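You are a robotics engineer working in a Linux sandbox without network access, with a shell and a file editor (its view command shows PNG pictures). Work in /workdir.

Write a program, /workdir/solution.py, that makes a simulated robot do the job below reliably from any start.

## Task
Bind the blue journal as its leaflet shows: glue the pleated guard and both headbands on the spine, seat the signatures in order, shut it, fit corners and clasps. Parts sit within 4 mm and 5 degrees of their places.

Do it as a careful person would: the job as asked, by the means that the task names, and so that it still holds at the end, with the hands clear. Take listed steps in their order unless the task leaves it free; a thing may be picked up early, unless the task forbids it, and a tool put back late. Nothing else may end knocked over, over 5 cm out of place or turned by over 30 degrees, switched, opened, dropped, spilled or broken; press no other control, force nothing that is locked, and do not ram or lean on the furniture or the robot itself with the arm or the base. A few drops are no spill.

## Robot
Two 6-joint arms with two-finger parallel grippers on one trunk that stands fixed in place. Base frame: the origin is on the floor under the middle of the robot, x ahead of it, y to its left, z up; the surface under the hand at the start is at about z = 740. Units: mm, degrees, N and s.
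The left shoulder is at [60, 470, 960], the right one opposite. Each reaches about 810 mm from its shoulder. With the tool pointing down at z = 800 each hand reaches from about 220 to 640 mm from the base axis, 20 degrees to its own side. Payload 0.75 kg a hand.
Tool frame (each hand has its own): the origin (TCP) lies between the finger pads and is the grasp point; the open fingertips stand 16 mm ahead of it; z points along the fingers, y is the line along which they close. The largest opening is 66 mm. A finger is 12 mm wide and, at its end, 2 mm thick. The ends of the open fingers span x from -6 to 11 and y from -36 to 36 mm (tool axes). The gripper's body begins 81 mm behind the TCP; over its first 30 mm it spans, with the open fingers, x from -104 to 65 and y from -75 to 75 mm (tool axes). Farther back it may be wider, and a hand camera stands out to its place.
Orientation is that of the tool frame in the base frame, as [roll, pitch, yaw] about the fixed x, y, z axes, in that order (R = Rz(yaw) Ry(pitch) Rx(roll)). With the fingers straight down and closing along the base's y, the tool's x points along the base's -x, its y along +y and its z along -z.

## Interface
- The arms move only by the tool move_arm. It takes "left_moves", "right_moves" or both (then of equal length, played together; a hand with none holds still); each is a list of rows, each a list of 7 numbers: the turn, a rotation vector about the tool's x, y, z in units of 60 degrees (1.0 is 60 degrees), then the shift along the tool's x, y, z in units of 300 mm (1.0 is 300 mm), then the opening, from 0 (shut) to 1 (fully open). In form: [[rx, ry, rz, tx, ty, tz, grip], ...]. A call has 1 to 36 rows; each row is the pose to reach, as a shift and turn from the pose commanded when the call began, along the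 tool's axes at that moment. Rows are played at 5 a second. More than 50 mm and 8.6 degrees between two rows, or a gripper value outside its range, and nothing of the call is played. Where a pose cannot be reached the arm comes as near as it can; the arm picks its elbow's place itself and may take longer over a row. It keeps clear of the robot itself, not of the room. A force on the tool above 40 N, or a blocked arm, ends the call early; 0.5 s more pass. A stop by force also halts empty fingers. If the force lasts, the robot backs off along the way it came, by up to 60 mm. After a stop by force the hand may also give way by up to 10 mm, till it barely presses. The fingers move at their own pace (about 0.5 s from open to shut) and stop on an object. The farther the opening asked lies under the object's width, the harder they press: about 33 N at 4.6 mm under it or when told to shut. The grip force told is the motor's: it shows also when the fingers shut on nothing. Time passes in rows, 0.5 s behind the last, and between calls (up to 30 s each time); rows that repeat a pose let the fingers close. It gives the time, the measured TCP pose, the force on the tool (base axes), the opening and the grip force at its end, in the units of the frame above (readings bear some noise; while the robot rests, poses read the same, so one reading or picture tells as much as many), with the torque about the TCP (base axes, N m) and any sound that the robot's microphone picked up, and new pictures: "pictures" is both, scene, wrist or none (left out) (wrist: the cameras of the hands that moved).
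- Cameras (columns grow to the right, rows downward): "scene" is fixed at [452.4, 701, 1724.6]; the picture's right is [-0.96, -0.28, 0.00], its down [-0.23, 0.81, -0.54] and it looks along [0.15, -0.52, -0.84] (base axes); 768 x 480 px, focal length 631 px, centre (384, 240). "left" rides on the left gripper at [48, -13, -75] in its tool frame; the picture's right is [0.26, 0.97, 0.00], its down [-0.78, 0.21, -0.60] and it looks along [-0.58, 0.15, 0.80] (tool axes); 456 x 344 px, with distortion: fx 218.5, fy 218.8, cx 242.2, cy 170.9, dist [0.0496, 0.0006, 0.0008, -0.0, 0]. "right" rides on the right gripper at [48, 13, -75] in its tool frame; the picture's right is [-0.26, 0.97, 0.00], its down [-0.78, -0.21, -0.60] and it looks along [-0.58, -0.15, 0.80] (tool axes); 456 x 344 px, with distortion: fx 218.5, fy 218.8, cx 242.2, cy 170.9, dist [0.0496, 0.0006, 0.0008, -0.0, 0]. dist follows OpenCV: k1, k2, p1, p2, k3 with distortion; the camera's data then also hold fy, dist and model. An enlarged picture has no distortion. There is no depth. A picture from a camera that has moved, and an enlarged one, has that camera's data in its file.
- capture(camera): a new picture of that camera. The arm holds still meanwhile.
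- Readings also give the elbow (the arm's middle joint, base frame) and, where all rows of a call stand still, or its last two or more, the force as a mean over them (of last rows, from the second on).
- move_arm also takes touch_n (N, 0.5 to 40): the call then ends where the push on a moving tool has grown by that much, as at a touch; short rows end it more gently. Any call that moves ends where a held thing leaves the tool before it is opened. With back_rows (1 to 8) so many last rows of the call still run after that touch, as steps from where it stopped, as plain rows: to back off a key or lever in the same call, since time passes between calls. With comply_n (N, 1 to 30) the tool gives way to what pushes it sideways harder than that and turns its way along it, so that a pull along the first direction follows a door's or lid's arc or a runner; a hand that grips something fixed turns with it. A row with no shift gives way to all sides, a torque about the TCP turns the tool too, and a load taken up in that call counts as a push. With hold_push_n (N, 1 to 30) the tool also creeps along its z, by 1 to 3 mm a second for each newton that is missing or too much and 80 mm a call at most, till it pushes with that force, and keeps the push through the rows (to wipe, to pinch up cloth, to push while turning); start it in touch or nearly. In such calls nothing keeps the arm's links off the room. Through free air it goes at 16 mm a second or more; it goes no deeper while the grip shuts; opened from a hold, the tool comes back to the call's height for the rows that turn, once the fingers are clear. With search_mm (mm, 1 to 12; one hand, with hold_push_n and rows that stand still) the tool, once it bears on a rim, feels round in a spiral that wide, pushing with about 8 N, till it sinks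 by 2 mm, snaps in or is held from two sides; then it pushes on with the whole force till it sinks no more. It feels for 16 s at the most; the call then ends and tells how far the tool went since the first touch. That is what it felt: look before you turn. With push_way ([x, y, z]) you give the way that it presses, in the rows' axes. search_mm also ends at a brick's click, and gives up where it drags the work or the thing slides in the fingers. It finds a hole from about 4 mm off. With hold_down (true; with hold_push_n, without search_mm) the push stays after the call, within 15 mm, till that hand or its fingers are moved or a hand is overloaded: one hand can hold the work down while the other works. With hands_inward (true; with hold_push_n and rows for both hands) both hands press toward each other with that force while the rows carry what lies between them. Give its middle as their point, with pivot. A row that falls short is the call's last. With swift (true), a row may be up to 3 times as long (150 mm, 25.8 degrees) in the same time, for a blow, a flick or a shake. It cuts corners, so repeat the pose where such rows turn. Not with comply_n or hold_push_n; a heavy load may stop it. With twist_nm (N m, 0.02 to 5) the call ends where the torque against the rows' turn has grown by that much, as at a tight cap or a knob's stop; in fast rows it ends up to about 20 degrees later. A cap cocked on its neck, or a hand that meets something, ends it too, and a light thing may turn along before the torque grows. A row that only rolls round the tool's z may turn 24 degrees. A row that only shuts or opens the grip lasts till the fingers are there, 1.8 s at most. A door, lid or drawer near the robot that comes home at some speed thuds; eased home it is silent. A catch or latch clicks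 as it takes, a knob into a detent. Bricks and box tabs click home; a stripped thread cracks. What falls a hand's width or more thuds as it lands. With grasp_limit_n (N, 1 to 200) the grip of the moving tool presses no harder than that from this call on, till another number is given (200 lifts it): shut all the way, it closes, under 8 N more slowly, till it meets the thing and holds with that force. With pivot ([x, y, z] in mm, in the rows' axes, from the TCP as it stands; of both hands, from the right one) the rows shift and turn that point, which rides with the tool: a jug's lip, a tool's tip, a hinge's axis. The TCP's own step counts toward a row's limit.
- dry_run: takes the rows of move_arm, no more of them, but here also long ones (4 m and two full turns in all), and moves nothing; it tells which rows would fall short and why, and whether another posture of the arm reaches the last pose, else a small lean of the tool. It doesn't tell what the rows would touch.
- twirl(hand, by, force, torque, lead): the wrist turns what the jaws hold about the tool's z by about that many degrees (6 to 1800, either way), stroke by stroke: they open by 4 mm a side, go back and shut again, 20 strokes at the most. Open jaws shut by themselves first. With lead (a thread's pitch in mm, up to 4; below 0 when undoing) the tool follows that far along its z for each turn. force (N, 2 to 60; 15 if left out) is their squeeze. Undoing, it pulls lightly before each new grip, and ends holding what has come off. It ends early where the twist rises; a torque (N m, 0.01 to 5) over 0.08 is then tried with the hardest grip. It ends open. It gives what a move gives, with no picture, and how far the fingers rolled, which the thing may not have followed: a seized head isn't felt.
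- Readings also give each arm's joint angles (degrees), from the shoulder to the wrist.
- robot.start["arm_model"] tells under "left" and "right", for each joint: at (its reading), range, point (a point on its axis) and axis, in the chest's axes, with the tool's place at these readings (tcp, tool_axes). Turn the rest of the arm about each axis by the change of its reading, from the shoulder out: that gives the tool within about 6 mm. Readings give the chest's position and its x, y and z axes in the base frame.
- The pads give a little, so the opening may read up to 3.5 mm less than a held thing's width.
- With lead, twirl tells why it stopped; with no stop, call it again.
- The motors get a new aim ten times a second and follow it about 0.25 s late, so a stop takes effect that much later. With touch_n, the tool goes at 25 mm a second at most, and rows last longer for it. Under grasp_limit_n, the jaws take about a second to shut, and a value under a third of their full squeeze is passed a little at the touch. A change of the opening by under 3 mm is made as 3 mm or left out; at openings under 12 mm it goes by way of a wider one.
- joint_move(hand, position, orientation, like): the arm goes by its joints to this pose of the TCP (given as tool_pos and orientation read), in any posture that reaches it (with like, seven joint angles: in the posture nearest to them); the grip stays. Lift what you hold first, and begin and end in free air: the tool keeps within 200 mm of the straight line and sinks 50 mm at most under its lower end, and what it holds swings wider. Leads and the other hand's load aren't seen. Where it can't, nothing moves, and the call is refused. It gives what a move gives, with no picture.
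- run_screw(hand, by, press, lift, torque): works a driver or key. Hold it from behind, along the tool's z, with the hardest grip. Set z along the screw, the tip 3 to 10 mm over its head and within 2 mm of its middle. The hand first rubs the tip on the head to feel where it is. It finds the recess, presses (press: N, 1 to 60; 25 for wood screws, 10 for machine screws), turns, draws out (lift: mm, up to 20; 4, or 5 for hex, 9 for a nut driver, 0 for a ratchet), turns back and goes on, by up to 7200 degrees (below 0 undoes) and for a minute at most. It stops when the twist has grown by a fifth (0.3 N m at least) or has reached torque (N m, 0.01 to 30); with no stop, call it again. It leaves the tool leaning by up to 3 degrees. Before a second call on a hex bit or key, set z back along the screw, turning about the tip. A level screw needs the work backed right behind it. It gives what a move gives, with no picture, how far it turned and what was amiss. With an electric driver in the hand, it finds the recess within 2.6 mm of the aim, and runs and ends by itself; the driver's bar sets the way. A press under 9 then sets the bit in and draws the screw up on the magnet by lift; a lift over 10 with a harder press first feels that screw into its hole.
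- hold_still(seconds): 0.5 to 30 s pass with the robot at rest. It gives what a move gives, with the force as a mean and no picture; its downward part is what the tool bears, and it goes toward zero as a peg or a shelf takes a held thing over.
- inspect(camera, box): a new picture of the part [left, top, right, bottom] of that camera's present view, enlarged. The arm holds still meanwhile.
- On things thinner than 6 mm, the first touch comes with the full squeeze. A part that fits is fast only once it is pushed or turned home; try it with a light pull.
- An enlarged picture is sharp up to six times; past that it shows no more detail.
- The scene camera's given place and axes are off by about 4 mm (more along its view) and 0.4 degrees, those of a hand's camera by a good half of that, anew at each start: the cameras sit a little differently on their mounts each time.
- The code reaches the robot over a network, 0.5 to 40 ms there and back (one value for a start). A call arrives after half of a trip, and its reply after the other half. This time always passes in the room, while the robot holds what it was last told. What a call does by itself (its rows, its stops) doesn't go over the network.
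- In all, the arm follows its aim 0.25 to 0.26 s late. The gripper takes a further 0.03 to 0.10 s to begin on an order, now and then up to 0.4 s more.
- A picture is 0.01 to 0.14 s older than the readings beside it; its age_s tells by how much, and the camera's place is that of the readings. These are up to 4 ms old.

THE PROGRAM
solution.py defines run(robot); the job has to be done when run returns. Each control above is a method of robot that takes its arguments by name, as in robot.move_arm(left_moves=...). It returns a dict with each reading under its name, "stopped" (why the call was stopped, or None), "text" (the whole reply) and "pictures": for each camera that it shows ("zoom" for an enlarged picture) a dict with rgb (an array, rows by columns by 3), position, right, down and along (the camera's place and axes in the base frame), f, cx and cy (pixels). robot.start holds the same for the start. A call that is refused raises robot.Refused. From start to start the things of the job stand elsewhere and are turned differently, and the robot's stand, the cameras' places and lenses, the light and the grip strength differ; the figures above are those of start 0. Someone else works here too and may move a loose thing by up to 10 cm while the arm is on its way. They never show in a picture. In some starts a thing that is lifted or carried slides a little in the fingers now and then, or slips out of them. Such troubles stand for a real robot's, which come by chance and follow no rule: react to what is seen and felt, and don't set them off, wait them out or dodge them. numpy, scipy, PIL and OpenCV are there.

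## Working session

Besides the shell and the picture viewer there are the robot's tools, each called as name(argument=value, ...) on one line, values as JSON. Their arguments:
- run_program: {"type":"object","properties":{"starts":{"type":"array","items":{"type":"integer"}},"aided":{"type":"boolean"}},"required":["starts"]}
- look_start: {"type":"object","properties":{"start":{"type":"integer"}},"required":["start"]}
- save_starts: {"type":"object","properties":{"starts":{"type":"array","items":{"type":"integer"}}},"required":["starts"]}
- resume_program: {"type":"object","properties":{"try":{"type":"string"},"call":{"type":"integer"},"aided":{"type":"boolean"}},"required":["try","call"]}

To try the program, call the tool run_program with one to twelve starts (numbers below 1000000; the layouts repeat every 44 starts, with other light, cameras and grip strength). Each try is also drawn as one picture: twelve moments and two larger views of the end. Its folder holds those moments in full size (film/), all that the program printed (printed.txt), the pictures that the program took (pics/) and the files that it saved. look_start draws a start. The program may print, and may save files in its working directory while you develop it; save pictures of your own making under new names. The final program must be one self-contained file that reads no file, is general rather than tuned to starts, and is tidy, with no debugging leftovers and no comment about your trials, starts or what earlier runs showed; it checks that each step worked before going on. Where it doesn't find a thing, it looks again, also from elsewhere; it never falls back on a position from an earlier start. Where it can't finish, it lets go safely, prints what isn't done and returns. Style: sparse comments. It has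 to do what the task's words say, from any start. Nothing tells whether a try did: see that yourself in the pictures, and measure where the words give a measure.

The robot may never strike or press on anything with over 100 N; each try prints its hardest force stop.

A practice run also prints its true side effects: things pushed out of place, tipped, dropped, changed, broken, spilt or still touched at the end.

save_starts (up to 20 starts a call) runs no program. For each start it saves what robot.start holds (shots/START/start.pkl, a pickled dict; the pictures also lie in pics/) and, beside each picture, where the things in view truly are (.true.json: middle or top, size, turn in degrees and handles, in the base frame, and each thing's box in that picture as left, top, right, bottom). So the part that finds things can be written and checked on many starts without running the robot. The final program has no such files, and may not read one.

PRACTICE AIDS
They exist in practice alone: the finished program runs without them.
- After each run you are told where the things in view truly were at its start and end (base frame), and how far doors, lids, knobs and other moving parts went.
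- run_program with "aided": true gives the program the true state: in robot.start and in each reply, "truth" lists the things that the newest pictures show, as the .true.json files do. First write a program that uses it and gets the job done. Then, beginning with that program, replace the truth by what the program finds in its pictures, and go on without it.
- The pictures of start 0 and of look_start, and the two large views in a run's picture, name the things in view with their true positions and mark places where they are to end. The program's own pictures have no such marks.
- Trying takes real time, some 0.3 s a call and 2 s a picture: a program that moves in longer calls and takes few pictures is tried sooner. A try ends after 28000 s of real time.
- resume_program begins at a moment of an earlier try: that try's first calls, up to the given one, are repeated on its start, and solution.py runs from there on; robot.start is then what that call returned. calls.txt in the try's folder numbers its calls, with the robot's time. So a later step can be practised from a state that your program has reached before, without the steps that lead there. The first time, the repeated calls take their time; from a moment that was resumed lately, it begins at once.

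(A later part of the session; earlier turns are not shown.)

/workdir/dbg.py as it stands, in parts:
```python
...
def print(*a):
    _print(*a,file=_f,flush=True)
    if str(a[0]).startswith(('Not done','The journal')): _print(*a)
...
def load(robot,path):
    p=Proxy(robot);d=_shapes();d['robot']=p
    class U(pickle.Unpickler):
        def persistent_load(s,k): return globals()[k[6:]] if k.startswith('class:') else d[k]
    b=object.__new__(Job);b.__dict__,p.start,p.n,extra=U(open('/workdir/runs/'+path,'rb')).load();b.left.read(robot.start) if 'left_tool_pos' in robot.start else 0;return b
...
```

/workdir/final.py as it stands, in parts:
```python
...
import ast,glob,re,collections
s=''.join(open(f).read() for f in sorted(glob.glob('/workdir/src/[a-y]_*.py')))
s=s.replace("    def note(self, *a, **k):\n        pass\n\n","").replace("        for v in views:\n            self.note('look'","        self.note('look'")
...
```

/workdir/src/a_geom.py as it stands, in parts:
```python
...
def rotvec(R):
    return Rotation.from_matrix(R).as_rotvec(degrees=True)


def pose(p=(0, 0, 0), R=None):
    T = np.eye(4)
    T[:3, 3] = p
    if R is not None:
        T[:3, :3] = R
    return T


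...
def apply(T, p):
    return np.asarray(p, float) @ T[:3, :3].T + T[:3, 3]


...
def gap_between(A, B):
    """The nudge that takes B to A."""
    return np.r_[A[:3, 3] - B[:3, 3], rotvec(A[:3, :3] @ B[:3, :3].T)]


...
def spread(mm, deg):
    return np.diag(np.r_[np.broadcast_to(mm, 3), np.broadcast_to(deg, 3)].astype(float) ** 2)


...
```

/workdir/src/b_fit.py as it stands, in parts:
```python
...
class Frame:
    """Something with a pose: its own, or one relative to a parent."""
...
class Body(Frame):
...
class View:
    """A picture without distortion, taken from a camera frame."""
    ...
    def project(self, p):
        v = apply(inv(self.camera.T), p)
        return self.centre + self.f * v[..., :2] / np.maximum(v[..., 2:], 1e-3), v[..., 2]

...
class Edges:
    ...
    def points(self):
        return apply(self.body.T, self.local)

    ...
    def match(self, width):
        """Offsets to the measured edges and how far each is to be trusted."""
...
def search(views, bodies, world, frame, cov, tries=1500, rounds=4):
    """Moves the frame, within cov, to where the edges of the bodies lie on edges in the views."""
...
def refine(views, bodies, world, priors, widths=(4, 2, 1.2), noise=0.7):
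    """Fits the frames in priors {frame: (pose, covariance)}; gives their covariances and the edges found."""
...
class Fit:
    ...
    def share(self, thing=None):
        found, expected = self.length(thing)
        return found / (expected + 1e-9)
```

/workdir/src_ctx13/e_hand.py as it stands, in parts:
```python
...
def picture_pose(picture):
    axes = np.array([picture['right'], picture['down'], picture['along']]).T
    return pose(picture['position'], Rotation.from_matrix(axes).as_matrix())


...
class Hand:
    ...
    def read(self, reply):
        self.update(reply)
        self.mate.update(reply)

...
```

resume_program(try="058_start41", call=606, aided=true)

```text
start 41: the program ran to its end; ended at 690 s after 5 calls; force stops 0; side effects: signature is still touched; picture: runs/060_start41/film.png
truly, at the start (base frame, mm): pleated guard middle [477.0, -70.0, 757.0], turned -88.0 degrees; striped headband middle [597.0, -143.0, 748.0], turned -90.0 degrees; striped headband middle [435.0, -200.0, 756.0], turned -18.0 degrees; red tabbed signature middle [442.0, 389.0, 800.0], turned -90.0 degrees; yellow tabbed signature middle [442.0, 313.0, 800.0], turned -90.0 degrees; green tabbed signature middle [442.0, 465.0, 800.0], turned -90.0 degrees; blue tabbed signature middle [442.0, 351.0, 800.0], turned -90.0 degrees; purple tabbed signature middle [442.0, 427.0, 800.0], turned -90.0 degrees; brass corner middle [391.0, -170.0, 776.0], turned -90.0 degrees; brass corner middle [323.0, -170.0, 776.0], turned 90.0 degrees; brass corner middle [391.0, -230.0, 776.0], turned -90.0 degrees; brass corner middle [323.0, -230.0, 776.0], turned 90.0 degrees; brass clasp middle [357.0, -85.0, 760.0], turned -86.0 degrees; brass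 clasp middle [307.0, -85.0, 760.0], turned -95.0 degrees; case back board middle [452.0, 36.0, 772.0], turned to -0.0 degrees (shut 90.0, open 0.0); blue journal case middle [452.0, 115.0, 772.0], turned -90.0 degrees
truly, at the end (base frame, mm): pleated guard middle [365.0, -7.0, 783.0], turned -89.0 degrees; striped headband middle [446.0, -5.0, 782.0], turned -89.0 degrees; striped headband middle [284.0, -7.0, 782.0], turned 91.0 degrees; red tabbed signature middle [368.0, 7.0, 846.0], turned -88.0 degrees; yellow tabbed signature middle [353.0, 191.0, 800.0], turned -90.0 degrees; green tabbed signature middle [352.0, 343.0, 800.0], turned -90.0 degrees; blue tabbed signature middle [353.0, 229.0, 800.0], turned -90.0 degrees; purple tabbed signature middle [352.0, 302.0, 800.0], turned -90.0 degrees; brass corner middle [305.0, -292.0, 776.0], turned -90.0 degrees; brass corner middle [236.0, -293.0, 776.0], turned 90.0 degrees; brass corner middle [237.0, -353.0, 776.0], turned 90.0 degrees; brass clasp middle [270.0, -207.0, 760.0], turned -86.0 degrees; brass clasp middle [220.0, -208.0, 760.0], turned -95.0 degrees; blue journal case middle [365.0, -6.0, 772.0], turned -89.0 degrees; case front board middle [363.0, 73.0, 772.0], turned to 0.1 degrees (shut 90.0, open 0.0); binding board middle [344.0, -7.0, 767.0], turned -90.0 degrees
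truly, parts that move: case back board turns from 90 (shut) to 0 (open) degrees: -0 at the start, -0 to -0 on the way, -0 at the end; case front board turns from 90 (shut) to 0 (open) degrees: -0 at the start, -0 to 0.1 on the way, 0.1 at the end
{'left_tool_pos': [321.2, 12.2, 899.8], 'left_orientation': [-178.3, -12.9, 1.7], 'left_force': [3.0, -2.9, 12.1], 'left_moment': [0.2, 0.2, 0.01], 'left_finger_gap': 4.0, 'left_gripper_force': 32.8, 'left_joint angles': [65.0, 35.5, 0.0, 69.1, -13.2, 72.2, -109.4], 'left_elbow': [153.8, 268.0, 1169.9]}
{'name': 'pleated guard', 'centre': [365.0, -7.0, 783.0], 'yaw': -89.0, 'tilt': 0, 'foot_top_z': [774.0, 793.0]}
{'name': 'striped headband', 'centre': [446.0, -5.0, 782.0], 'yaw': -89.0, 'tilt': 0, 'foot_top_z': [774.0, 789.0]}
{'name': 'striped headband', 'centre': [284.0, -7.0, 782.0], 'yaw': 91.0, 'tilt': 0, 'foot_top_z': [774.0, 789.0]}
{'name': 'red tabbed signature', 'centre': [368.0, 7.0, 846.0], 'yaw': -88.0, 'tilt': 1, 'foot_top_z': [793.0, 899.0]}
{'name': 'blue journal case', 'centre': [365.0, -6.0, 772.0], 'yaw': -89.0, 'tilt': 0, 'foot_top_z': [770.0, 774.0]}
{'name': 'case front board', 'centre': [363.0, 73.0, 772.0], 'moves': 'turns', 'axis': [1.0, 0.02, 0.0], 'pivot': [364.0, 17.0, 774.0], 'now': 0.1, 'shut_open': [90.0, 0.0]}
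```

```bash
cd /workdir && ls runs/060_start41/pics | tail -12; python3 - <<'E'
import glob,cv2,numpy as np
fs=sorted(glob.glob('runs/060_start41/pics/*.png'))[-5:];print(fs)
ims=[cv2.imread(f) for f in fs[-2:]];H=max(i.shape[0] for i in ims)
ims=[cv2.resize(i,None,fx=700/i.shape[0],fy=700/i.shape[0]) for i in ims]
cv2.imwrite('v/m.png',np.hstack(ims))
E
```

```text
656_scene.json
656_scene.png
657_left.json
657_left.png
658_right.json
658_right.png
659_zoom.json
659_zoom.png
660_zoom.json
660_zoom.png
['runs/060_start41/pics/656_scene.png', 'runs/060_start41/pics/657_left.png', 'runs/060_start41/pics/658_right.png', 'runs/060_start41/pics/659_zoom.png', 'runs/060_start41/pics/660_zoom.png']
```

View /workdir/v/m.png

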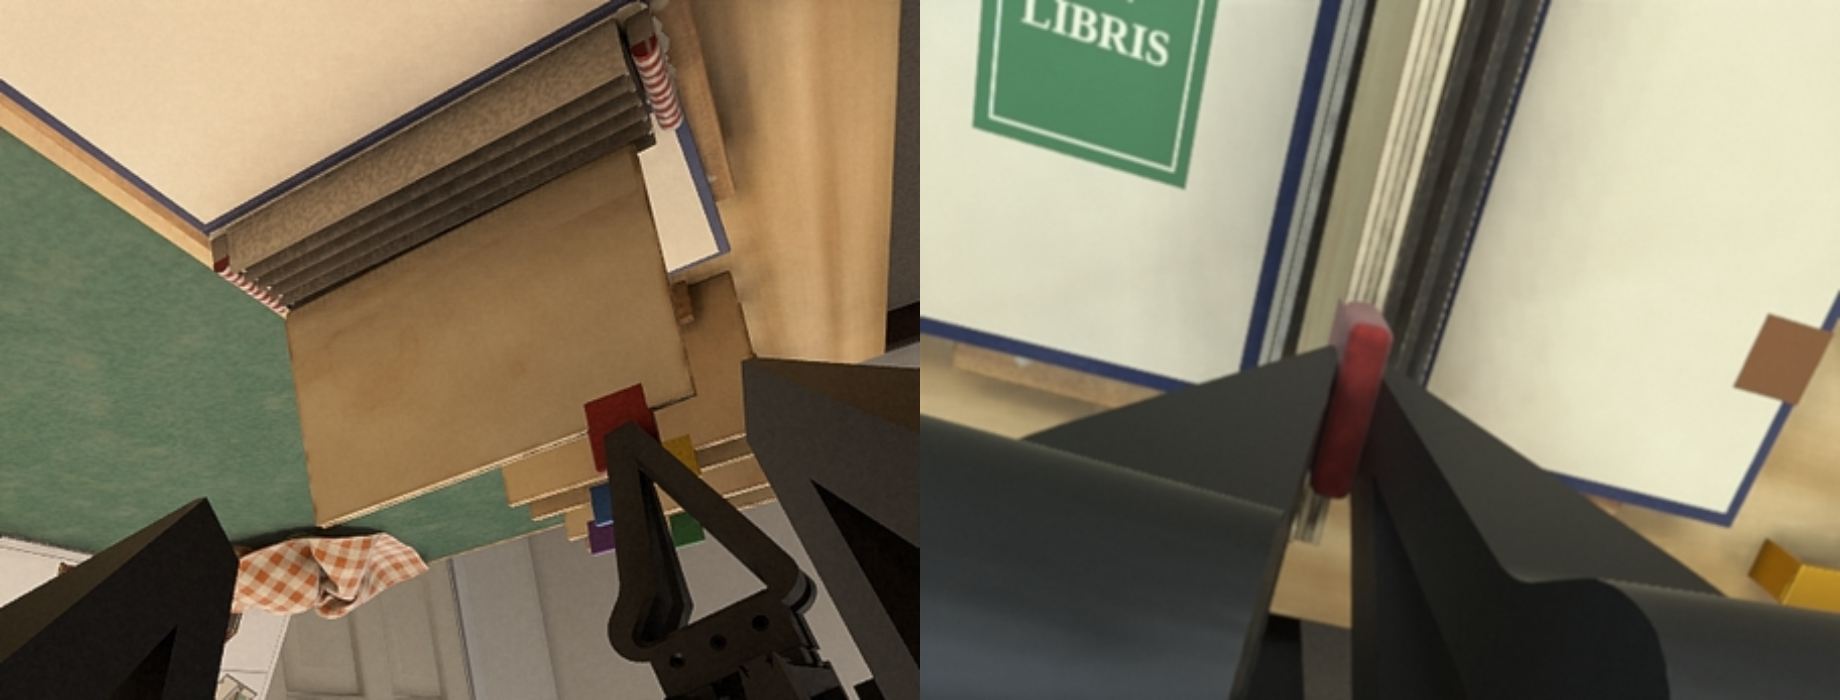

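```bash
cd /workdir && python3 - <<'E'
import glob,re,collections
C=collections.Counter();N=collections.Counter()
for f in sorted(glob.glob('runs/05[2-9]_start*/log.txt')):
    step=None
    for l in open(f):
        m=re.match(r'== (\d+)',l)
        if m: step=int(m.group(1))
        if l.startswith('  seat '):
            v=[float(x) for x in re.search(r'miss=\[(.*?)\]',l).group(1).split()]
            N[step]+=1
            if v[2]>4 or v[2]<-4: C[step]+=1;print(f[5:-8],step,l.strip()[5:170])
print(C,N)
E
```

```text
053_start103 10 miss=[-2.5 -2.5 15.3 -0.3 2.6 -0.7] what=signature est=[390.0 -14.6 846.2][-0.3 2.3] true=[391.0 -15.0 840.0]y-89T2
053_start114 7 miss=[-1.4 -1.4 16.1 -0.6 3.1 0.3] what=signature est=[360.7 9.1 846.8][-0.5 3.0] true=[372.0 17.0 847.0]y-86T2
053_start94 6 miss=[-2.7 -2.1 13.9 -0.4 3.4 -0.5] what=signature est=[366.1 12.7 845.2][-0.9 3.6] true=[369.0 17.0 848.0]y-91T2
053_start97 9 miss=[11.6 1.9 14.9 -0.3 -4.3 0.4] what=signature est=[374.9 -2.3 845.6][-0.3 -4.5] true=[371.0 -3.0 846.0]y-89T0
054_start100 10 miss=[0.6 -0.5 4.8 -0.2 -0.1 0.2] what=signature est=[365.5 -13.9 835.8][-0.3 -0.3] true=[362.0 -10.0 838.0]y-89T3
054_start102 7 miss=[8.7 -1.5 17.8 -0.5 -4.4 -0.0] what=signature est=[370.7 7.5 848.5][-0.6 -4.6] true=[362.0 6.0 848.0]y-89T2
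054_start107 9 miss=[10.5 -0.3 14.6 -0.7 -4.2 0.2] what=signature est=[372.6 -6.8 845.3][-0.7 -4.2] true=[364.0 -4.0 845.0]y-89T1
054_start88 9 miss=[-3.7 -3.9 17.3 -0.4 2.7 -0.2] what=signature est=[385.3 -7.5 848.1][-0.5 2.6] true=[387.0 -7.0 847.0]y-88T3
054_start96 8 miss=[12.1 1.1 15.5 -0.5 -4.1 0.1] what=signature est=[373.2 -0.6 846.3][-0.5 -4.3] true=[369.0 5.0 845.0]y-89T0
054_start96 10 miss=[8.4 1.3 13.8 -0.2 -3.9 0.1] what=signature est=[369.5 -14.8 844.6][-0.2 -4.0] true=[364.0 -10.0 845.0]y-89T0
057_start136 7 miss=[-2.2 -1.9 15.9 -0.5 2.9 0.2] what=signature est=[387.4 5.4 846.7][-0.3 2.7] true=[390.0 10.0 847.0]y-89T2
057_start137 10 miss=[-2.0 -2.6 17.6 -0.6 2.7 -0.8] what=signature est=[367.7 -14.0 848.5][-0.6 2.6] true=[366.0 -12.0 849.0]y-88T3
057_start137 10 miss=[-2.4 -3.6 17.4 -0.5 2.5 -0.5] what=signature est=[367.1 -15.1 848.3][-0.6 2.4] true=[365.0 -13.0 848.0]y-88T4
Counter({10: 5, 7: 3, 9: 3, 6: 1, 8: 1}) Counter({10: 44, 7: 43, 9: 41, 6: 39, 8: 39})
```

```bash
cd /workdir && ./lg 41 . 210 '^== 6' '^== 8'; grep -n "def look" -A62 src/f_bench.py
```

```text
115:    def look(self, hands, things=(), spots=None):
116-        """Fits the hands and the things to new pictures of the spots (lists of points; else the things themselves)."""
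117-        views, priors = [], {}
118-        for hand in hands:
119-            priors[hand.tool] = hand.prior()
120-            views += [self.locate(hand)] + [hand.picture(p) for p in spots or [b.corners for b in things]]
121-        world = self.everything()
122-        seen = self.marks() + [b for b in things if b not in self.marks()]
123-        priors.update({thing: (thing.T, turned(thing.cov + thing.play, thing.parent.R)) for thing in things})
124-        was = {frame: frame.local for frame in priors}
125-
126-        def fitted(priors):
127-            for frame in priors:
128-                frame.local = was[frame]
129-            for thing in things:
130-                if np.trace(priors[thing][1]) > 12:
131-                    search(views, [b for b in world if b.rides(thing)], world, thing, priors[thing][1], 2500)
132-            return refine(views, seen, world, priors, widths=(5, 3, 1.8)), {frame: frame.local for frame in priors}, priors
133-
134-        fit, poses, priors = fitted(priors)
135-        for thing in things:
136-            if fit.share(thing) < 0.62:
137-                stray = 200 * thing.play if thing.stray is None else thing.stray
138-                strayed = fitted({**priors, thing: (priors[thing][0], priors[thing][1] + turned(stray, thing.parent.R))})
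139-                if strayed[0].share(thing) > fit.share(thing) + 0.12:
140-                    self.note('STRAYED', None, what=thing.name, was=fit.share(thing), now=strayed[0].share(thing))
141-                    fit, poses, priors = strayed
142-        for frame, local in poses.items():
143-            frame.local = local
144-        for hand in hands:
145-            hand.learn(hand.tool.T, fit.cov[hand.tool])
146-        for thing in things:
147-            thing.cov = turned(fit.cov[thing], thing.parent.R.T)
148-        for v in views:
149-            self.note('look', v, fit=fit, things=things, priors=priors, was=was, last=v is views[-1])
150-        return fit
151-
152-    def note(self, *a, **k):
153-        pass
154-
155-    # -- moving
156-
157-    def room(self, hand, T, gap=None, but=(), most=25.0):
158-        """How far the gripper at T, and what it holds, is from the things on the table and from the robot."""
159-        gap = hand.gap if gap is None else gap
160-        *mine, palm = hand.solids(T, gap)
161-        most, others = min(most, 3 * hand.leeway(T, gap)), placed(self.things(but) + self.obstacles)
162-        if hand.held and hand.held not in but:
163-            mine.append((hand.held.shape, T @ hand.held.local))
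164-        return clearance(mine, others, clearance([palm], others, most + PALM_ROOM) - PALM_ROOM)
165-
166-    def apart(self, hand, T):
167-        """How far the gripper at T is from the other one."""
168-        return clearance(hand.solids(T, hand.gap), placed(hand.mate.fingers + [hand.mate.palm]), APART)
169-
170-    def bottom(self, hand, T):
171-        solids = hand.solids(T, 66) + ([(hand.held.shape, T @ hand.held.local)] if hand.held else [])
172-        return min(apply(P, shape.corners)[:, 2].min() for shape, P in solids)
173-
174-    def top(self):
175-        return max(b.corners[:, 2].max() for b in self.things())
176-
177-    def raised(self, hand, T, height):sed: can't read /workdir/runs/060_start41/log.txt: No such file or directory
```

```bash
cd /workdir && sed -n 1,114p src/f_bench.py; sed -n 1,165p src/e_hand.py | sed -n 28,165p
```

```text
# ---------------------------------------------------------------- the bench: what is where, and how to get there

FLAT = spread((1, 1, 0.02), (0.01, 0.01, 0.7))
APART, PALM_ROOM = 72, 5


def lean(angle, yaw=0):
    """The tool's axes when its fingers lean away from the robot."""
    return rot(yaw * Z) @ rot(-angle * Y) @ DOWN


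def placed(bodies):
    return [(b.shape, b.T) for b in bodies]


def in_sight(eye, target, solids, but):
    """Whether nothing lies between the eye and the target, but within that distance of it."""
    far = np.linalg.norm(target - eye)
    return all(shape.cast(apply(inv(T), eye), ((target - eye) / far @ T[:3, :3])[None])[0][0] > far - but for shape, T in solids)


class Bench:
    def __init__(self, robot):
        self.robot = robot
        self.left, self.right = self.hands = Hand(robot, 'left'), Hand(robot, 'right')
        self.left.mate, self.right.mate = self.right, self.left
        self.scene = Frame(picture_pose(robot.start['pictures']['scene']))
        self.scene_cov = spread(4, 0.4)
        self.table = Body('table', TABLE, pose([500, 0, LEVEL]))
        self.board = Body('binding board', BOARD, pose([500, 90, LEVEL]))
        self.spine = Body('case', SPINE, parent=self.board)
        self.spine.cov = self.spine.play = 0.2 * FLAT
        self.covers = [Body('front board', FRONT, parent=self.spine), Body('back board', BACK, parent=self.spine)]
        for cover, yaw in zip(self.covers, (0, 180)):
            cover.local = pose(R=rot(yaw * Z)) @ pose(23 * Y)
            cover.cov = cover.play = spread(0.01, (1, 0.01, 0.01))
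        self.parts, self.obstacles = [], [Body('trunk', TRUNK)]

    def add(self, name, shape, local, cov, play=0.1 * FLAT):
        part = Body(name, shape, self.board.T @ local, self.board)
        part.cov, part.play, part.origin, part.seating = cov, play, local, (cov, play)
        self.parts.append(part)
        return part

    def things(self, but=()):
        """All that stands on the table."""
        return [b for b in [self.table, self.board, self.spine] + self.covers + self.parts
                if b not in but and not any(b.rides(h.tool) for h in self.hands)]

    def arms(self):
        return [b for h in self.hands for b in h.fingers + h.limbs + [h.palm, h.held] if b]

    def everything(self):
        return self.things() + self.arms()

    # -- seeing

    def scene_view(self, points=None):
        return zoomed(self.robot, 'scene', self.robot.start['pictures']['scene'], self.scene, points, 4)

    def find(self, thing, marks, radius, yaws):
        """Finds the binding board or the case in the scene camera's view, by those marks on it."""
        view, before = self.scene_view(), (thing.T, self.scene.T)
        thing.T = scan(view, marks, self.things(), thing, radius, 7, yaws)[0][1]
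        search([view], marks, self.everything(), thing, 4 * FLAT)
        ends = [box(140, (0, y), 10) for y in (390, -390)] if thing is self.board else [box(90, 140, (0, 110))]
        views = [view] + [self.scene_view(apply(thing.T, end)) for end in ends]
        priors = {thing: (thing.T, 16 * FLAT), self.scene: (self.scene.T, self.scene_cov)}
        fit = refine(views, marks, self.everything(), priors)
        self.note('find', None, what=thing.name, share=fit.share(), p=thing.p, yaw=heading(thing.T))
        if fit.share() < 0.5:
            thing.T, self.scene.T = before
            return False
        self.scene_cov = spread(0.5, 0.03)
        return True

    def find_board(self, radius, yaws, but=()):
        marks = [b for b in self.marks() if b not in but]
        if not (self.find(self.board, marks, radius, yaws) or self.find(self.board, marks, 300, range(-32, 33, 4))):
            raise Trouble('the binding board is not to be found')
        self.doubt_hands()

    def doubt_hands(self):
        """The hands are calibrated by the binding board, so they take over what is unsure about its place."""
        for hand in self.hands:
            hand.cov[6:12, 6:12] += spread((1.5, 1.5, 0), (0, 0, 0.2))

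    def marks(self):
        """The things whose places are known well enough to find a camera by them."""
        return [b for b in self.things([self.table]) if b.cov is None or np.trace(b.cov[:3, :3]) < 3]

    def locate(self, hand):
        """Finds the hand from its whole view, and gives that."""
        view, world, marks = hand.picture(), self.everything(), self.marks()
        T, cov = hand.prior()
        best = 0, T
        for k in range(3):
            hand.tool.T = T
            if k or np.trace(cov[:3, :3]) > 9:
                search([view], marks, world, hand.tool, cov * (1 + k), tries=3000)
                search([view], marks, world, hand.tool, spread(2, 0.7))
            fit = refine([view], marks, world, {hand.tool: (T, cov)})
            if fit.share() > best[0]:
                best = fit.share(), hand.tool.T
            if fit.share() > 0.62:
                break
        hand.tool.T = best[1] if best[0] > 0.45 else T
        self.note('locate', view, hand, share=best[0], n=fit.length()[1], d=gap_between(best[1], T))
        if best[0] <= 0.45 and fit.length()[1] > 500:
            raise Trouble('the binding board is not where it was')
        return view

class Hand:
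    """Keeps the tool's true pose from the motor readings and a running calibration."""

    def __init__(self, robot, name):
        self.robot, self.name, self.side = robot, name, SIDE[name]
        self.tool = Frame()
        self.camera = Frame(parent=self.tool)
        self.fingers = [Body('finger', shape, parent=self.tool) for shape in FINGERS]
        self.palm = Body('palm', palm_shape(self.side), parent=self.tool)
        self.limbs = [Body('arm', LIMB), Body('arm', LIMB)]
        # Joint offsets, error of the base, and what neither explains.
        self.state = np.zeros(18)
        self.cov = np.zeros((18, 18))
        self.cov[:6, :6] = np.diag(np.square([2.0, 1.0, 1.0, 4.0, 2.0, 3.0]))
        self.cov[6:12, 6:12], self.cov[12:, 12:] = spread(7, 0.5), DRIFT
        self.leads = np.array([SAG - FRICTION, SAG + FRICTION])
        self.way, self.run, self.practised = np.zeros((3, 6), int)
        self.q = self.mate = self.held = self.held_gap = None
        self.grip, self.adrift = 1.0, True
        self.update(robot.start)
        self.camera.local = inv(self.told) @ picture_pose(robot.start['pictures'][name])
        self.goal, self.order = self.q, self.q + SAG
        self.aim = forward(self.side, self.order)[0]

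    def read(self, reply):
        self.update(reply)
        self.mate.update(reply)

    def update(self, reply):
        get = lambda key: np.array(reply[f'{self.name}_{key}'], float)
        self.reply, self.gap = reply, float(get('finger_gap'))
        self.told = pose(get('tool_pos'), Rotation.from_euler('xyz', get('orientation'), degrees=True).as_matrix())
        q = np.delete(get('joint angles'), 2)
        T, J = forward(self.side, q)
        q = q + np.linalg.solve(J.T @ J + np.eye(6), J.T @ gap_between(self.told, T))
        if self.q is not None:
            moved = np.abs(q - self.q).max()
            keep = np.exp(-moved / 25 - 0.03 * (moved > 0.08))
            self.state[12:] *= keep
            self.cov[12:] *= keep
            self.cov[:, 12:] *= keep
            self.cov[12:, 12:] += (1 - keep ** 2) * DRIFT
        self.q = q
        self.tool.T = self.true_pose(q)
        for finger, way in zip(self.fingers, (1, -1)):
            finger.local = pose(way * self.gap / 2 * Y)
        self.limbs[0].T, self.limbs[1].T = limbs(self.side, q)

    def base(self):
        return nudge(pose(HUB), self.state[6:12]) @ pose(-HUB)

    def true_pose(self, q):
        return nudge(self.base() @ forward(self.side, q + self.state[:6])[0], self.state[12:])

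    def joints_for(self, T):
        return inverse(self.side, inv(self.base()) @ nudge(T, -self.state[12:])) - self.state[:6]

    def ease(self, T):
        """How far a pose is from the ends of the arm's reach, in mm or degrees; below 0 it can't be reached."""
        q = self.joints_for(T)
        return min(598 - stretch(self.side, inv(self.base()) @ T), 2 * (q - LOWEST).min(), 2 * (HIGHEST - q).min())

    def leeway(self, T, gap):
        """How far the gripper stays from where the robot would stop it: its trunk, the arm's foot and the upper arm."""
        q = self.joints_for(T)
        p = np.vstack([apply(P, shape.corners) for shape, P in self.solids(forward(self.side, q)[0], gap)])
        foot, upper = p - shoulder(self.side), apply(inv(limbs(self.side, q)[0]), p)
        beyond = np.array([(p[:, 0] - 180, p[:, 2] - 841), (np.hypot(*foot.T[:2]) - 117, foot[:, 2] + 63),
                           (np.hypot(*upper.T[:2]) - 56, upper[:, 2] - UPPER)])
        return np.linalg.norm(beyond.clip(0), axis=1).min()

    def sensitivity(self):
        return np.hstack([forward(self.side, self.q + self.state[:6])[1], carry(self.tool.p - HUB), np.eye(6)])

    def prior(self):
        H = self.sensitivity()
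        return self.true_pose(self.q), H @ self.cov @ H.T

    def learn(self, T, cov):
        """Takes over a pose of the tool that was fitted from self.prior()."""
        H, before = self.sensitivity(), self.prior()[1]
        gain = self.cov @ H.T @ np.linalg.inv(before)
        for _ in range(3):
            self.state += gain @ gap_between(T, self.true_pose(self.q))
        self.cov = self.cov - gain @ (before - cov) @ gain.T
        self.tool.T = self.true_pose(self.q)

    def solids(self, T, gap):
        """The gripper at that pose and opening, for clearance()."""
        return [(shape, T @ pose(way * gap / 2 * Y)) for shape, way in zip(FINGERS, (1, -1))] + [(self.palm.shape, T)]

    def send(self, order):
        """A joint move; it ends more exactly than rows do and makes the commanded pose a known one."""
        aim = forward(self.side, order)[0]
        angles = Rotation.from_matrix(aim[:3, :3]).as_euler('xyz', degrees=True)
        try:
            self.read(self.robot.joint_move(hand=self.name, position=aim[:3, 3].tolist(), orientation=angles.tolist(),
                                            like=np.insert(order, 2, 0).tolist()))
        except self.robot.Refused:
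            return play({self: [order]})
        self.order, self.aim, self.adrift = order, aim, False
        return self.check()

    @property
    def dropped(self):
        return self.held is not None and self.gap < self.held_gap - 2

    def check(self, may_touch=False):
        """Whether the last call ran to its end; raises Trouble where it ended badly."""
        stopped = self.reply['stopped']
        cut = bool(stopped) or 'out of reach' in self.reply['text']
        if cut:
            self.goal, self.order, self.adrift = self.q, self.q + self.lead, True
            self.aim = forward(self.side, self.order)[0]
        if self.dropped:
            raise Trouble(f'the {self.held.name} slipped from the fingers')
        if stopped and not may_touch:
            raise Trouble(f'the {self.name} arm was stopped: {stopped}')
        return not cut

    def orders(self, path):
        """Commands for a path of joint angles; each joint is led by what sag and friction hold back in its direction."""
        last, orders = self.goal, []
        for q in path:
            going = np.abs(q - last) > SLACK
            way = np.where(going, q > last, self.way)
            self.run = np.where(way == self.way, self.run, 0) + np.abs(q - last) * going
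            before, self.way, last = self.lead, way, np.where(going, q, last)
            if not orders:
                orders.append(self.goal + 0.15 * before + 0.85 * self.lead)
            orders.append(q + self.lead)
        self.goal = path[-1]
        return orders

    @property
    def lead(self):
        return self.leads[self.way, np.arange(6)]
```

```bash
cd /workdir && sed -n 108,400p src/b_fit.py; cat off.py | head -30
```

```text
        T = self.T
        self.parent = parent
        self.T = T

    def rides(self, other):
        return self is other or (self.parent is not None and self.parent.rides(other))


class Body(Frame):
    def __init__(self, name, shape, T=None, parent=None):
        super().__init__(T, parent)
        self.name, self.shape = name, shape
        # How unsure its pose is, in the parent's axes; how much that grows from one look to the next, and by a mishap.
        self.cov = self.play = self.stray = None
        # Where it was taken from, on the binding board; its cov and play there, and the hand's pose.
        self.origin = self.seating = self.taken = None

    @property
    def corners(self):
        return apply(self.T, self.shape.corners)

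    @property
    def middle(self):
        return apply(self.T, self.shape.middle)


def clearance(these, those, most=25.0):
    """The least distance between two lists of (shape, pose), up to most."""
    for a, A in these:
        back = inv(A)
        for b, B in those:
            D = back @ B
            centre = apply(D, b.middle)
            if np.linalg.norm(np.maximum(a.low - centre, centre - a.high).clip(0)) < b.radius + most:
                most = b.distance(apply(inv(D), a.probes), most)
                most = a.distance(apply(D, b.probes), most) if b is not TABLE else most
            if most < -1:
                return most
    return most


class View:
    """A picture without distortion, taken from a camera frame."""

    def __init__(self, picture, camera):
        self.camera, self.f = camera, picture['f']
        self.centre = np.array([picture['cx'], picture['cy']]) - 0.5
        self.rgb = np.ascontiguousarray(picture['rgb'])
        self.size = np.array(self.rgb.shape[1::-1])
        self.smooth = cv2.GaussianBlur(self.rgb.astype(np.float32), (0, 0), 0.8)
        self.maps, self.blinds = {}, []

    def project(self, p):
        v = apply(inv(self.camera.T), p)
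        return self.centre + self.f * v[..., :2] / np.maximum(v[..., 2:], 1e-3), v[..., 2]

    def rays(self, uv):
        xy = (np.asarray(uv, float) - self.centre) / self.f
        return unit(np.concatenate([xy, np.ones_like(xy[..., :1])], -1)) @ self.camera.R.T

    def inside(self, uv, margin=0):
        return ((uv >= margin) & (uv <= self.size - 1 - margin)).all(-1)

    def sample(self, uv):
        uv = uv.astype(np.float32)
        return cv2.remap(self.smooth, uv[..., 0], uv[..., 1], cv2.INTER_LINEAR, borderMode=cv2.BORDER_REPLICATE)

    def cast(self, bodies, uv):
        rays, n = self.rays(uv), len(uv)
        depth, normal, stuff, owner = np.full(n, np.inf), np.zeros((n, 3)), np.full(n, -1), np.full(n, -1)
        for i, body in enumerate(bodies):
            T = body.T
            d, m, s = body.shape.cast(apply(inv(T), self.camera.p), rays @ T[:3, :3])
            hit = d < depth
            depth[hit], normal[hit], stuff[hit], owner[hit] = d[hit], m[hit] @ T[:3, :3].T, s[hit], i
        return depth, normal, stuff, owner

    def motion(self, p, body, frame):
        """How the picture of a body's points moves with a nudge of the frame."""
        sign = float(body.rides(frame)) - float(self.camera.rides(frame))
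        if not sign:
            return np.zeros((len(p), 2, 6))
        R = self.camera.R
        v = (p - self.camera.p) @ R
        flow = (R.T[:2] - v[:, :2, None] / v[:, 2:, None] * R[:, 2]) * (self.f / v[:, 2, None, None])
        return sign * flow @ lever(p - frame.p)

    def response(self, direction, change, blur):
        """A half-size map of how near each pixel is to an edge of that direction and change of tone."""
        if 'slope' not in self.maps:
            small = tone(cv2.resize(self.smooth, tuple(self.size // 2), interpolation=cv2.INTER_AREA))
            self.maps['slope'] = [cv2.Scharr(small, -1, a, 1 - a, scale=1 / 16) for a in (1, 0)]
        key = (direction, change)
        if key not in self.maps:
            gx, gy = self.maps['slope']
            c, s = np.float32(np.cos(direction * np.pi / 8)), np.float32(np.sin(direction * np.pi / 8))
            self.maps[key] = edge_score(c * gx + s * gy, c * gy - s * gx, unit(np.float32(change)) * 0.9)
        if key + (blur,) not in self.maps:
            wide = cv2.dilate(self.maps[key], np.ones((2 * (blur // 2) + 1,) * 2, np.uint8))
            self.maps[key + (blur,)] = cv2.GaussianBlur(wide, (0, 0), 0.4 + blur / 2)
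        return self.maps[key + (blur,)]


def edge_score(across, along, change):
    """0 to 1 for gradients of tone; change is the expected direction, as long as it is certain."""
    a2, b2 = np.einsum('...i,...i', across, across), np.einsum('...i,...i', along, along)
    a = np.sqrt(a2) + 1e-6
    sure = np.sqrt(np.einsum('...i,...i', change, change)) + 1e-6
    agree = np.clip(np.einsum('...i,...i', across, change) / (a * sure) * 1.2 + 0.25, 0, 1)
    return (a2 / (a2 + 0.015) * (a2 / (a2 + 2 * b2 + 1e-6)) * (1 - sure + sure * agree)).astype(np.float32)


class Edges:
    """Points on the edges of a body that a view should show."""

    def __init__(self, view, body, world, most=260, margin=4):
        self.view, self.body = view, body
        shape, T = body.shape, body.T
        p = apply(T, shape.pts)
        uv, z = view.project(p)
        i = np.flatnonzero((z > 20) & view.inside(uv, margin))
        step = view.project(p[i] + shape.dirs[i] @ T[:3, :3].T)[0] - uv[i]
        length = np.linalg.norm(step, axis=1) + 1e-6
        self.spacing = max(3.0, length.sum() / (4 * most))
        keep = shape.order[i] % np.maximum(np.round(self.spacing / length), 1) == 0
        i, normal = i[keep], unit(step[keep])[:, ::-1] * [1, -1]
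        far = np.linalg.norm(p[i] - view.camera.p, axis=1)
        keep = view.cast([body], uv[i])[0] > far - 0.25
        i, normal, far = i[keep], normal[keep], far[keep]
        bodies = [body] + [b for b in world if b is not body] + view.blinds
        hits = view.cast(bodies, np.vstack([uv[i] - 1.3 * normal, uv[i] + 1.3 * normal]))
        depth, faces, stuff, owner = (a.reshape((2, len(i)) + a.shape[1:]) for a in hits)
        depth = np.minimum(depth, 1e4)
        crease = np.einsum('ij,ij->i', faces[0], faces[1]) < 0.8
        jump = np.abs(depth[0] - depth[1]) > 3 + 12 * far / view.f
        differs = stuff[0] != stuff[1]
        hidden = ((owner > 0) & (depth < far - 0.5 - 3 * far / view.f)).any(0)
        keep = (crease | jump | differs) & ~hidden & (owner == 0).any(0)
        tones = STUFF_TONE[stuff] + np.log(0.62 + 0.38 * np.maximum(faces[..., 2], -0.3))[..., None] * X
        change = np.where((stuff >= 0).all(0)[:, None], tones[1] - tones[0], 0)
        black = stuff == STUFF.index('black')
        shiny = (stuff == STUFF.index('brass')).any(0) & ~black.any(0)
        change[shiny, 0] *= 0.2
        change[black[0] ^ black[1]] = np.where(black[0], 2.0, -2.0)[black[0] ^ black[1], None] * X
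        size = np.linalg.norm(change, axis=1, keepdims=True)
        keep &= ~black.all(0)
        i = i[keep]
        self.local, self.normal = shape.pts[i], normal[keep]
        self.change = (unit(change) * np.clip((size - 0.3) / 0.4, 0, np.where(shiny, 0.5, 0.95)[:, None]))[keep].astype(np.float32)
        self.weight = shape.weight[i] * np.where(differs, 1, 0.5)[keep]
        self.telling = self.weight * (0.3 + np.linalg.norm(self.change, axis=1))
        self.n, self.kinds = len(i), None

    def points(self):
        return apply(self.body.T, self.local)

    def tally(self, u, v, blur):
        """The summed edge response of the points, for each column of their places u, v in the picture."""
        if self.kinds is None:
            turn = np.round(np.arctan2(self.normal[:, 1], self.normal[:, 0]) * 8 / np.pi).astype(int) % 16
            sure = np.linalg.norm(self.change, axis=1, keepdims=True) > 0.45
            change = (np.round(1.2 * unit(self.change)) * sure * np.where(turn < 8, 1, -1)[:, None]).astype(int)
            self.kinds = np.unique(np.c_[turn % 8, change], axis=0, return_inverse=True)
        score = 0
        for k, kind in enumerate(self.kinds[0]):
            mine = self.kinds[1].ravel() == k
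            chart = self.view.response(kind[0], tuple(kind[1:]), int(np.clip(blur / 2, 1, 6)))
            x, y = (np.float32(a[mine]) / 2 - 0.25 for a in (u, v))
            score = score + self.telling[mine] @ cv2.remap(chart, x, y, cv2.INTER_NEAREST, borderValue=0.2)
        return score

    def measure(self, reach):
        """Finds the likeliest edges along each normal."""
        view, t = self.view, np.arange(-reach - 2, reach + 3)
        self.uv = view.project(self.points())[0]
        line = self.uv[:, None] + t[:, None] * self.normal[:, None]
        side = 1.5 * (self.normal[:, ::-1] * [1, -1])[:, None]
        a, mid, b = (view.sample(line + k * side) for k in (-1, 0, 1))
        rgb = (a + mid + b) / 3
        across = (rgb[:, 2:] - rgb[:, :-2]) / (rgb[:, 1:-1] + 14) @ TONE.T
        along = ((b - a) / (rgb + 14))[:, 1:-1] @ TONE.T / 1.5
        score = edge_score(1.6 * across, 1.6 * along, self.change[:, None]) * view.inside(line[:, 1:-1], 1)
        level = cv2.blur(rgb, (7, 1))[:, 1:-1]
        steep = np.linalg.norm((rgb[:, 2:] - rgb[:, :-2]) / (level.mean(-1, keepdims=True) + 200) @ TONE.T, axis=-1)
        lo, top, hi = steep[:, :-2], steep[:, 1:-1], steep[:, 2:]
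        score = np.where((top >= lo) & (top > hi), score[:, 1:-1], 0)
        place = t[2:-2] + np.clip(0.5 * (hi - lo) / np.maximum(2 * top - lo - hi, 1e-9), -0.5, 0.5)
        best = np.argsort(-score, 1)[:, :6]
        self.place, self.score = np.take_along_axis(place, best, 1), np.take_along_axis(score, best, 1)

    def match(self, width):
        """Offsets to the measured edges and how far each is to be trusted."""
        moved = np.einsum('ij,ij->i', self.view.project(self.points())[0] - self.uv, self.normal)
        off = self.place - moved[:, None]
        w = self.score ** 2 * np.exp(-0.5 * (off / width) ** 2)
        total = w.sum(1)
        return (w * off).sum(1) / (total + 1e-9), total / (total + 0.08)


def outline(views, bodies, world, most=260, margin=4):
    found = (Edges(v, b, world, most, margin) for v in views for b in bodies)
    return [e for e in found if e.n > 2]


def search(views, bodies, world, frame, cov, tries=1500, rounds=4):
    """Moves the frame, within cov, to where the edges of the bodies lie on edges in the views."""
    rng = np.random.default_rng(0)
    parts = [(e, e.view.project(e.points())[0], e.view.motion(e.points(), e.body, frame)) for e in outline(views, bodies, world, 130)]
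    parts = [(e, np.float32(uv[..., None]), np.float32(J)) for e, uv, J in parts if J.any()]
    if not parts:
        return 0.0
    total = sum(e.telling.sum() for e, _, _ in parts)
    precision = np.linalg.inv(cov + 1e-9 * np.eye(6))
    root = np.linalg.cholesky(cov + 1e-9 * np.eye(6))
    seeds = np.zeros((1, 6))
    for k in range(rounds):
        scale = 0.42 ** k
        d = seeds[rng.integers(len(seeds), size=tries)] + scale * rng.normal(size=(tries, 6)) @ root.T
        d[:len(seeds)] = seeds
        score = -0.004 * np.einsum('ij,jk,ik->i', d, precision, d)
        for e, uv, J in parts:
            at = uv + (J.reshape(-1, 6) @ np.float32(d.T)).reshape(-1, 2, tries)
            score += e.tally(at[:, 0], at[:, 1], 0.22 * scale * np.sqrt(((J @ root) ** 2).sum((1, 2)).mean())) / total
        seeds = d[np.argsort(-score)[:30 if k == 0 else 10]]
    frame.T = nudge(frame.T, seeds[0])
    return score.max()


def scan(view, bodies, world, frame, radius, step, yaws):
    """Tries the frame at each place of a level grid and each turn; gives (score, pose) of the best place for each turn."""
    start, found = frame.T, []
    grid = np.array([(x, y, 0) for x, y in product(np.arange(-radius, radius + 1, step), repeat=2) if np.hypot(x, y) <= radius])
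    shifts = np.float32(grid @ view.camera.R)
    blur = 0.8 * step * view.f / np.linalg.norm(frame.p - view.camera.p)
    for yaw in yaws:
        frame.T = nudge(start, np.r_[0, 0, 0, yaw * Z])
        score, total = np.zeros(len(grid)), 1e-6
        for e in outline([view], bodies, world, 110):
            v = np.float32(apply(inv(view.camera.T), e.points()))[:, None] + shifts
            u, w = (view.centre[k] + view.f * v[..., k] / np.maximum(v[..., 2], 1) for k in (0, 1))
            score += e.tally(u, w, blur)
            total += e.telling.sum()
        found.append((score.max() / total, pose(grid[score.argmax()]) @ frame.T))
    frame.T = start
    return sorted(found, key=lambda option: -option[0])


def refine(views, bodies, world, priors, widths=(4, 2, 1.2), noise=0.7):
    """Fits the frames in priors {frame: (pose, covariance)}; gives their covariances and the edges found."""
    frames = list(priors)
    means = [T if f.parent is None else inv(f.parent.T) @ T for f, (T, _) in priors.items()]
    base = np.zeros((6 * len(frames),) * 2)
    for k, f in enumerate(frames):
        base[6 * k:6 * k + 6, 6 * k:6 * k + 6] = np.linalg.inv(priors[f][1] + 1e-8 * np.eye(6))
    info, edges = base, []
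    for stage, width in enumerate(widths):
        if stage != 1 or width > 2.5:
            edges = outline(views, bodies, world)
            for e in edges:
                e.measure(int(2.5 * width + 3))
        for _ in range(4):
            pull = [gap_between(T if f.parent is None else f.parent.T @ T, f.T) for f, T in zip(frames, means)]
            info, push = base.copy(), base @ np.concatenate(pull)
            for e in edges:
                off, trust = e.match(width)
                p = e.points()
                J = np.hstack([np.einsum('ij,ijk->ik', e.normal, e.view.motion(p, e.body, f)) for f in frames])
                w = trust * e.weight * min(e.spacing / 25, 1) / max(noise, width / 2) ** 2
                info += J.T @ (J * w[:, None])
                push += J.T @ (w * off)
            step = np.linalg.solve(info, push).reshape(-1, 6)
            for f, d in zip(frames, step):
                f.T = nudge(f.T, d)
    cov = np.linalg.inv(info)
    return Fit({f: cov[6 * k:6 * k + 6, 6 * k:6 * k + 6] for k, f in enumerate(frames)}, views, edges)


class Fit:
    def __init__(self, cov, views, edges):
        self.cov, self.views, self.edges = cov, views, edges
        self.lengths = np.array([(e.weight @ e.match(1.0)[1] * e.spacing, e.weight.sum() * e.spacing) for e in edges]).reshape(-1, 2)

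    def length(self, thing=None):
        """Pixels of edge that were found and that were expected, of a thing with all that rides on it, or of everything."""
        return self.lengths[[thing is None or e.body.rides(thing) for e in self.edges]].sum(0)

    def share(self, thing=None):
        found, expected = self.length(thing)
        return found / (expected + 1e-9)
exec(open('/workdir/dev.py').read())
class R:
    Refused=Exception
    def __init__(s,n): s.start=pickle.load(open(f'/workdir/shots/{n}/start.pkl','rb'))
def things(s):
    th=[]
    for c in('scene','right','left'):
        for t in json.load(open(f'/workdir/shots/{s%44}/pics/000_{c}.true.json'))['things']:
            if not any(t['name']==u['name'] and t['centre']==u['centre'] for u in th): th.append(t)
    b=[t for t in th if t['name']=='case back board'] or [t for t in th if 'front board' in t['name']]
    return np.array(b[0]['pivot'])+[0,23 if 'back' in b[0]['name'] else -23,0],th
```

```bash
cd /workdir && cat > t80.py <<'E'
"""t80.py RUN_START x y yaw first_pic ... : offline fit of guard and red signature in groups of four pictures"""
import glob,sys,json,os
exec(''.join(open(f).read() for f in sorted(glob.glob('/workdir/src/[a-y]_*.py'))))
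np.set_printoptions(precision=1,suppress=True,linewidth=190)
d='runs/'+sys.argv[1].replace('_','_start');x,y,yaw=map(float,sys.argv[2:5])
def pic(n):
    j=json.load(open(f'{d}/pics/{n:03d}_zoom.json'));j['rgb']=cv2.imread(f'{d}/pics/{n:03d}_zoom.png')[...,::-1];return j
out=[]
for n in map(int,sys.argv[5:]):
    P=[pic(n+k) for k in range(4)]
    board=Body('b',BOARD,pose([x,y,LEVEL],rot(yaw*Z)));spine=Body('case',SPINE,parent=board)
    covers=[Body('f',FRONT,parent=spine),Body('b',BACK,parent=spine)]
    for c,a in zip(covers,(0,180)): c.local=pose(R=rot(a*Z))@pose(23*Y)
    guard=Body('g',GUARD,parent=spine);bands=[Body('h',BAND,parent=spine) for w in(1,-1)]
    for b,w in zip(bands,(1,-1)): b.local=pose(80.5*w*X)
    cams=[Frame(picture_pose(P[k])) for k in(0,2)];V=[View(p,cams[k//2]) for k,p in enumerate(P)]
    world=[board,spine,guard]+covers+bands
    for k,c in enumerate(cams):
        # turn about a point near the fingertips
        T=c.T
        for s in (spread(9,4),spread(4,1.5),spread(1.5,.5)): search(V[2*k:2*k+2],[spine]+covers+[guard],world,c,s,6000)
    pri={c:(c.T,spread(4,2)) for c in cams};refine(V,[spine]+covers,world,pri)
    pri={c:(c.T,spread(2,1)) for c in cams};pri[guard]=(guard.T,spread((1.5,1.5,.1),(.1,.1,1)));pri[board]=(board.T,spread(1e-3,1e-3))
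    search(V,[guard],world,guard,pri[guard][1]);refine(V,[spine,guard]+covers,world,pri)
    sig=Body('s',SIGNATURES['red'],spine.T@pose([0,14.4,35]));world.append(sig)
    for s in (spread((8,3,14),(1.5,4,1.5)),spread((3,1.5,4),(1,1.5,.7))): search(V,[sig],world,sig,s,8000)
    pri[sig]=(sig.T,spread(3,2));fit=refine(V,[spine,guard,sig]+covers,world,pri)
    rel=inv(guard.T)@sig.T
    print(n,'share %.2f sig %.2f guard %.2f'%(fit.share(),fit.share(sig),fit.share(guard)),'guard',gap_between(guard.local,np.eye(4))[[0,1,5]],'foot',*(apply(rel,[w*73,0,0])-[0,14.4,0] for w in(-1,1)),'turn',rotvec(rel[:3,:3]))
    for v in V[1::2]:
        im=v.rgb.copy()
        for e in fit.edges:
            if e.view is v:
                for (a,b),w in zip(v.project(e.points())[0],e.match(1.0)[1]): cv2.circle(im,(int(a*16),int(b*16)),14,(0,255,0) if w>.5 else (255,0,255),-1,cv2.LINE_AA,4)
        out.append(cv2.resize(im[...,::-1],(800,600)))
cv2.imwrite('v/m.png',np.vstack([np.hstack(out[i:i+2]) for i in range(0,min(len(out),4),2)]))
E
python3 t80.py 058_41 365 -6 1 604 624 645 679 705 726
```

```text
604 share 0.70 sig 0.69 guard 0.49 guard [-0.2  0.3 -2.7] foot [-69.  -11.5  19.3] [76.5 -1.2 25.4] turn [-3.9 -2.5  4. ]
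624 share 0.79 sig 0.69 guard 0.72 guard [ 0.4 -2.2  0.4] foot [-68.5   1.2  22. ] [77.2  2.1 31. ] turn [ 0.6 -3.5  0.4]
645 share 0.77 sig 0.69 guard 0.68 guard [ 0.3 -2.4  0.3] foot [-70.4  -0.   24.4] [75.3  0.4 32.6] turn [ 0.3 -3.2  0.2]
679 share 0.75 sig 0.70 guard 0.65 guard [ 0.1 -2.5  0.6] foot [-70.1   1.5  21.7] [75.7  1.  30.2] turn [-0.  -3.3 -0.2]
705 share 0.73 sig 0.69 guard 0.62 guard [ 0.1 -2.5  0.3] foot [-70.   -0.5  23.6] [75.8 -0.6 31.6] turn [-0.2 -3.1 -0. ]
726 share 0.72 sig 0.71 guard 0.62 guard [ 0.2 -2.5  0.3] foot [-70.2  -0.4  24.3] [75.6 -1.1 32.4] turn [-0.6 -3.2 -0.3]
```

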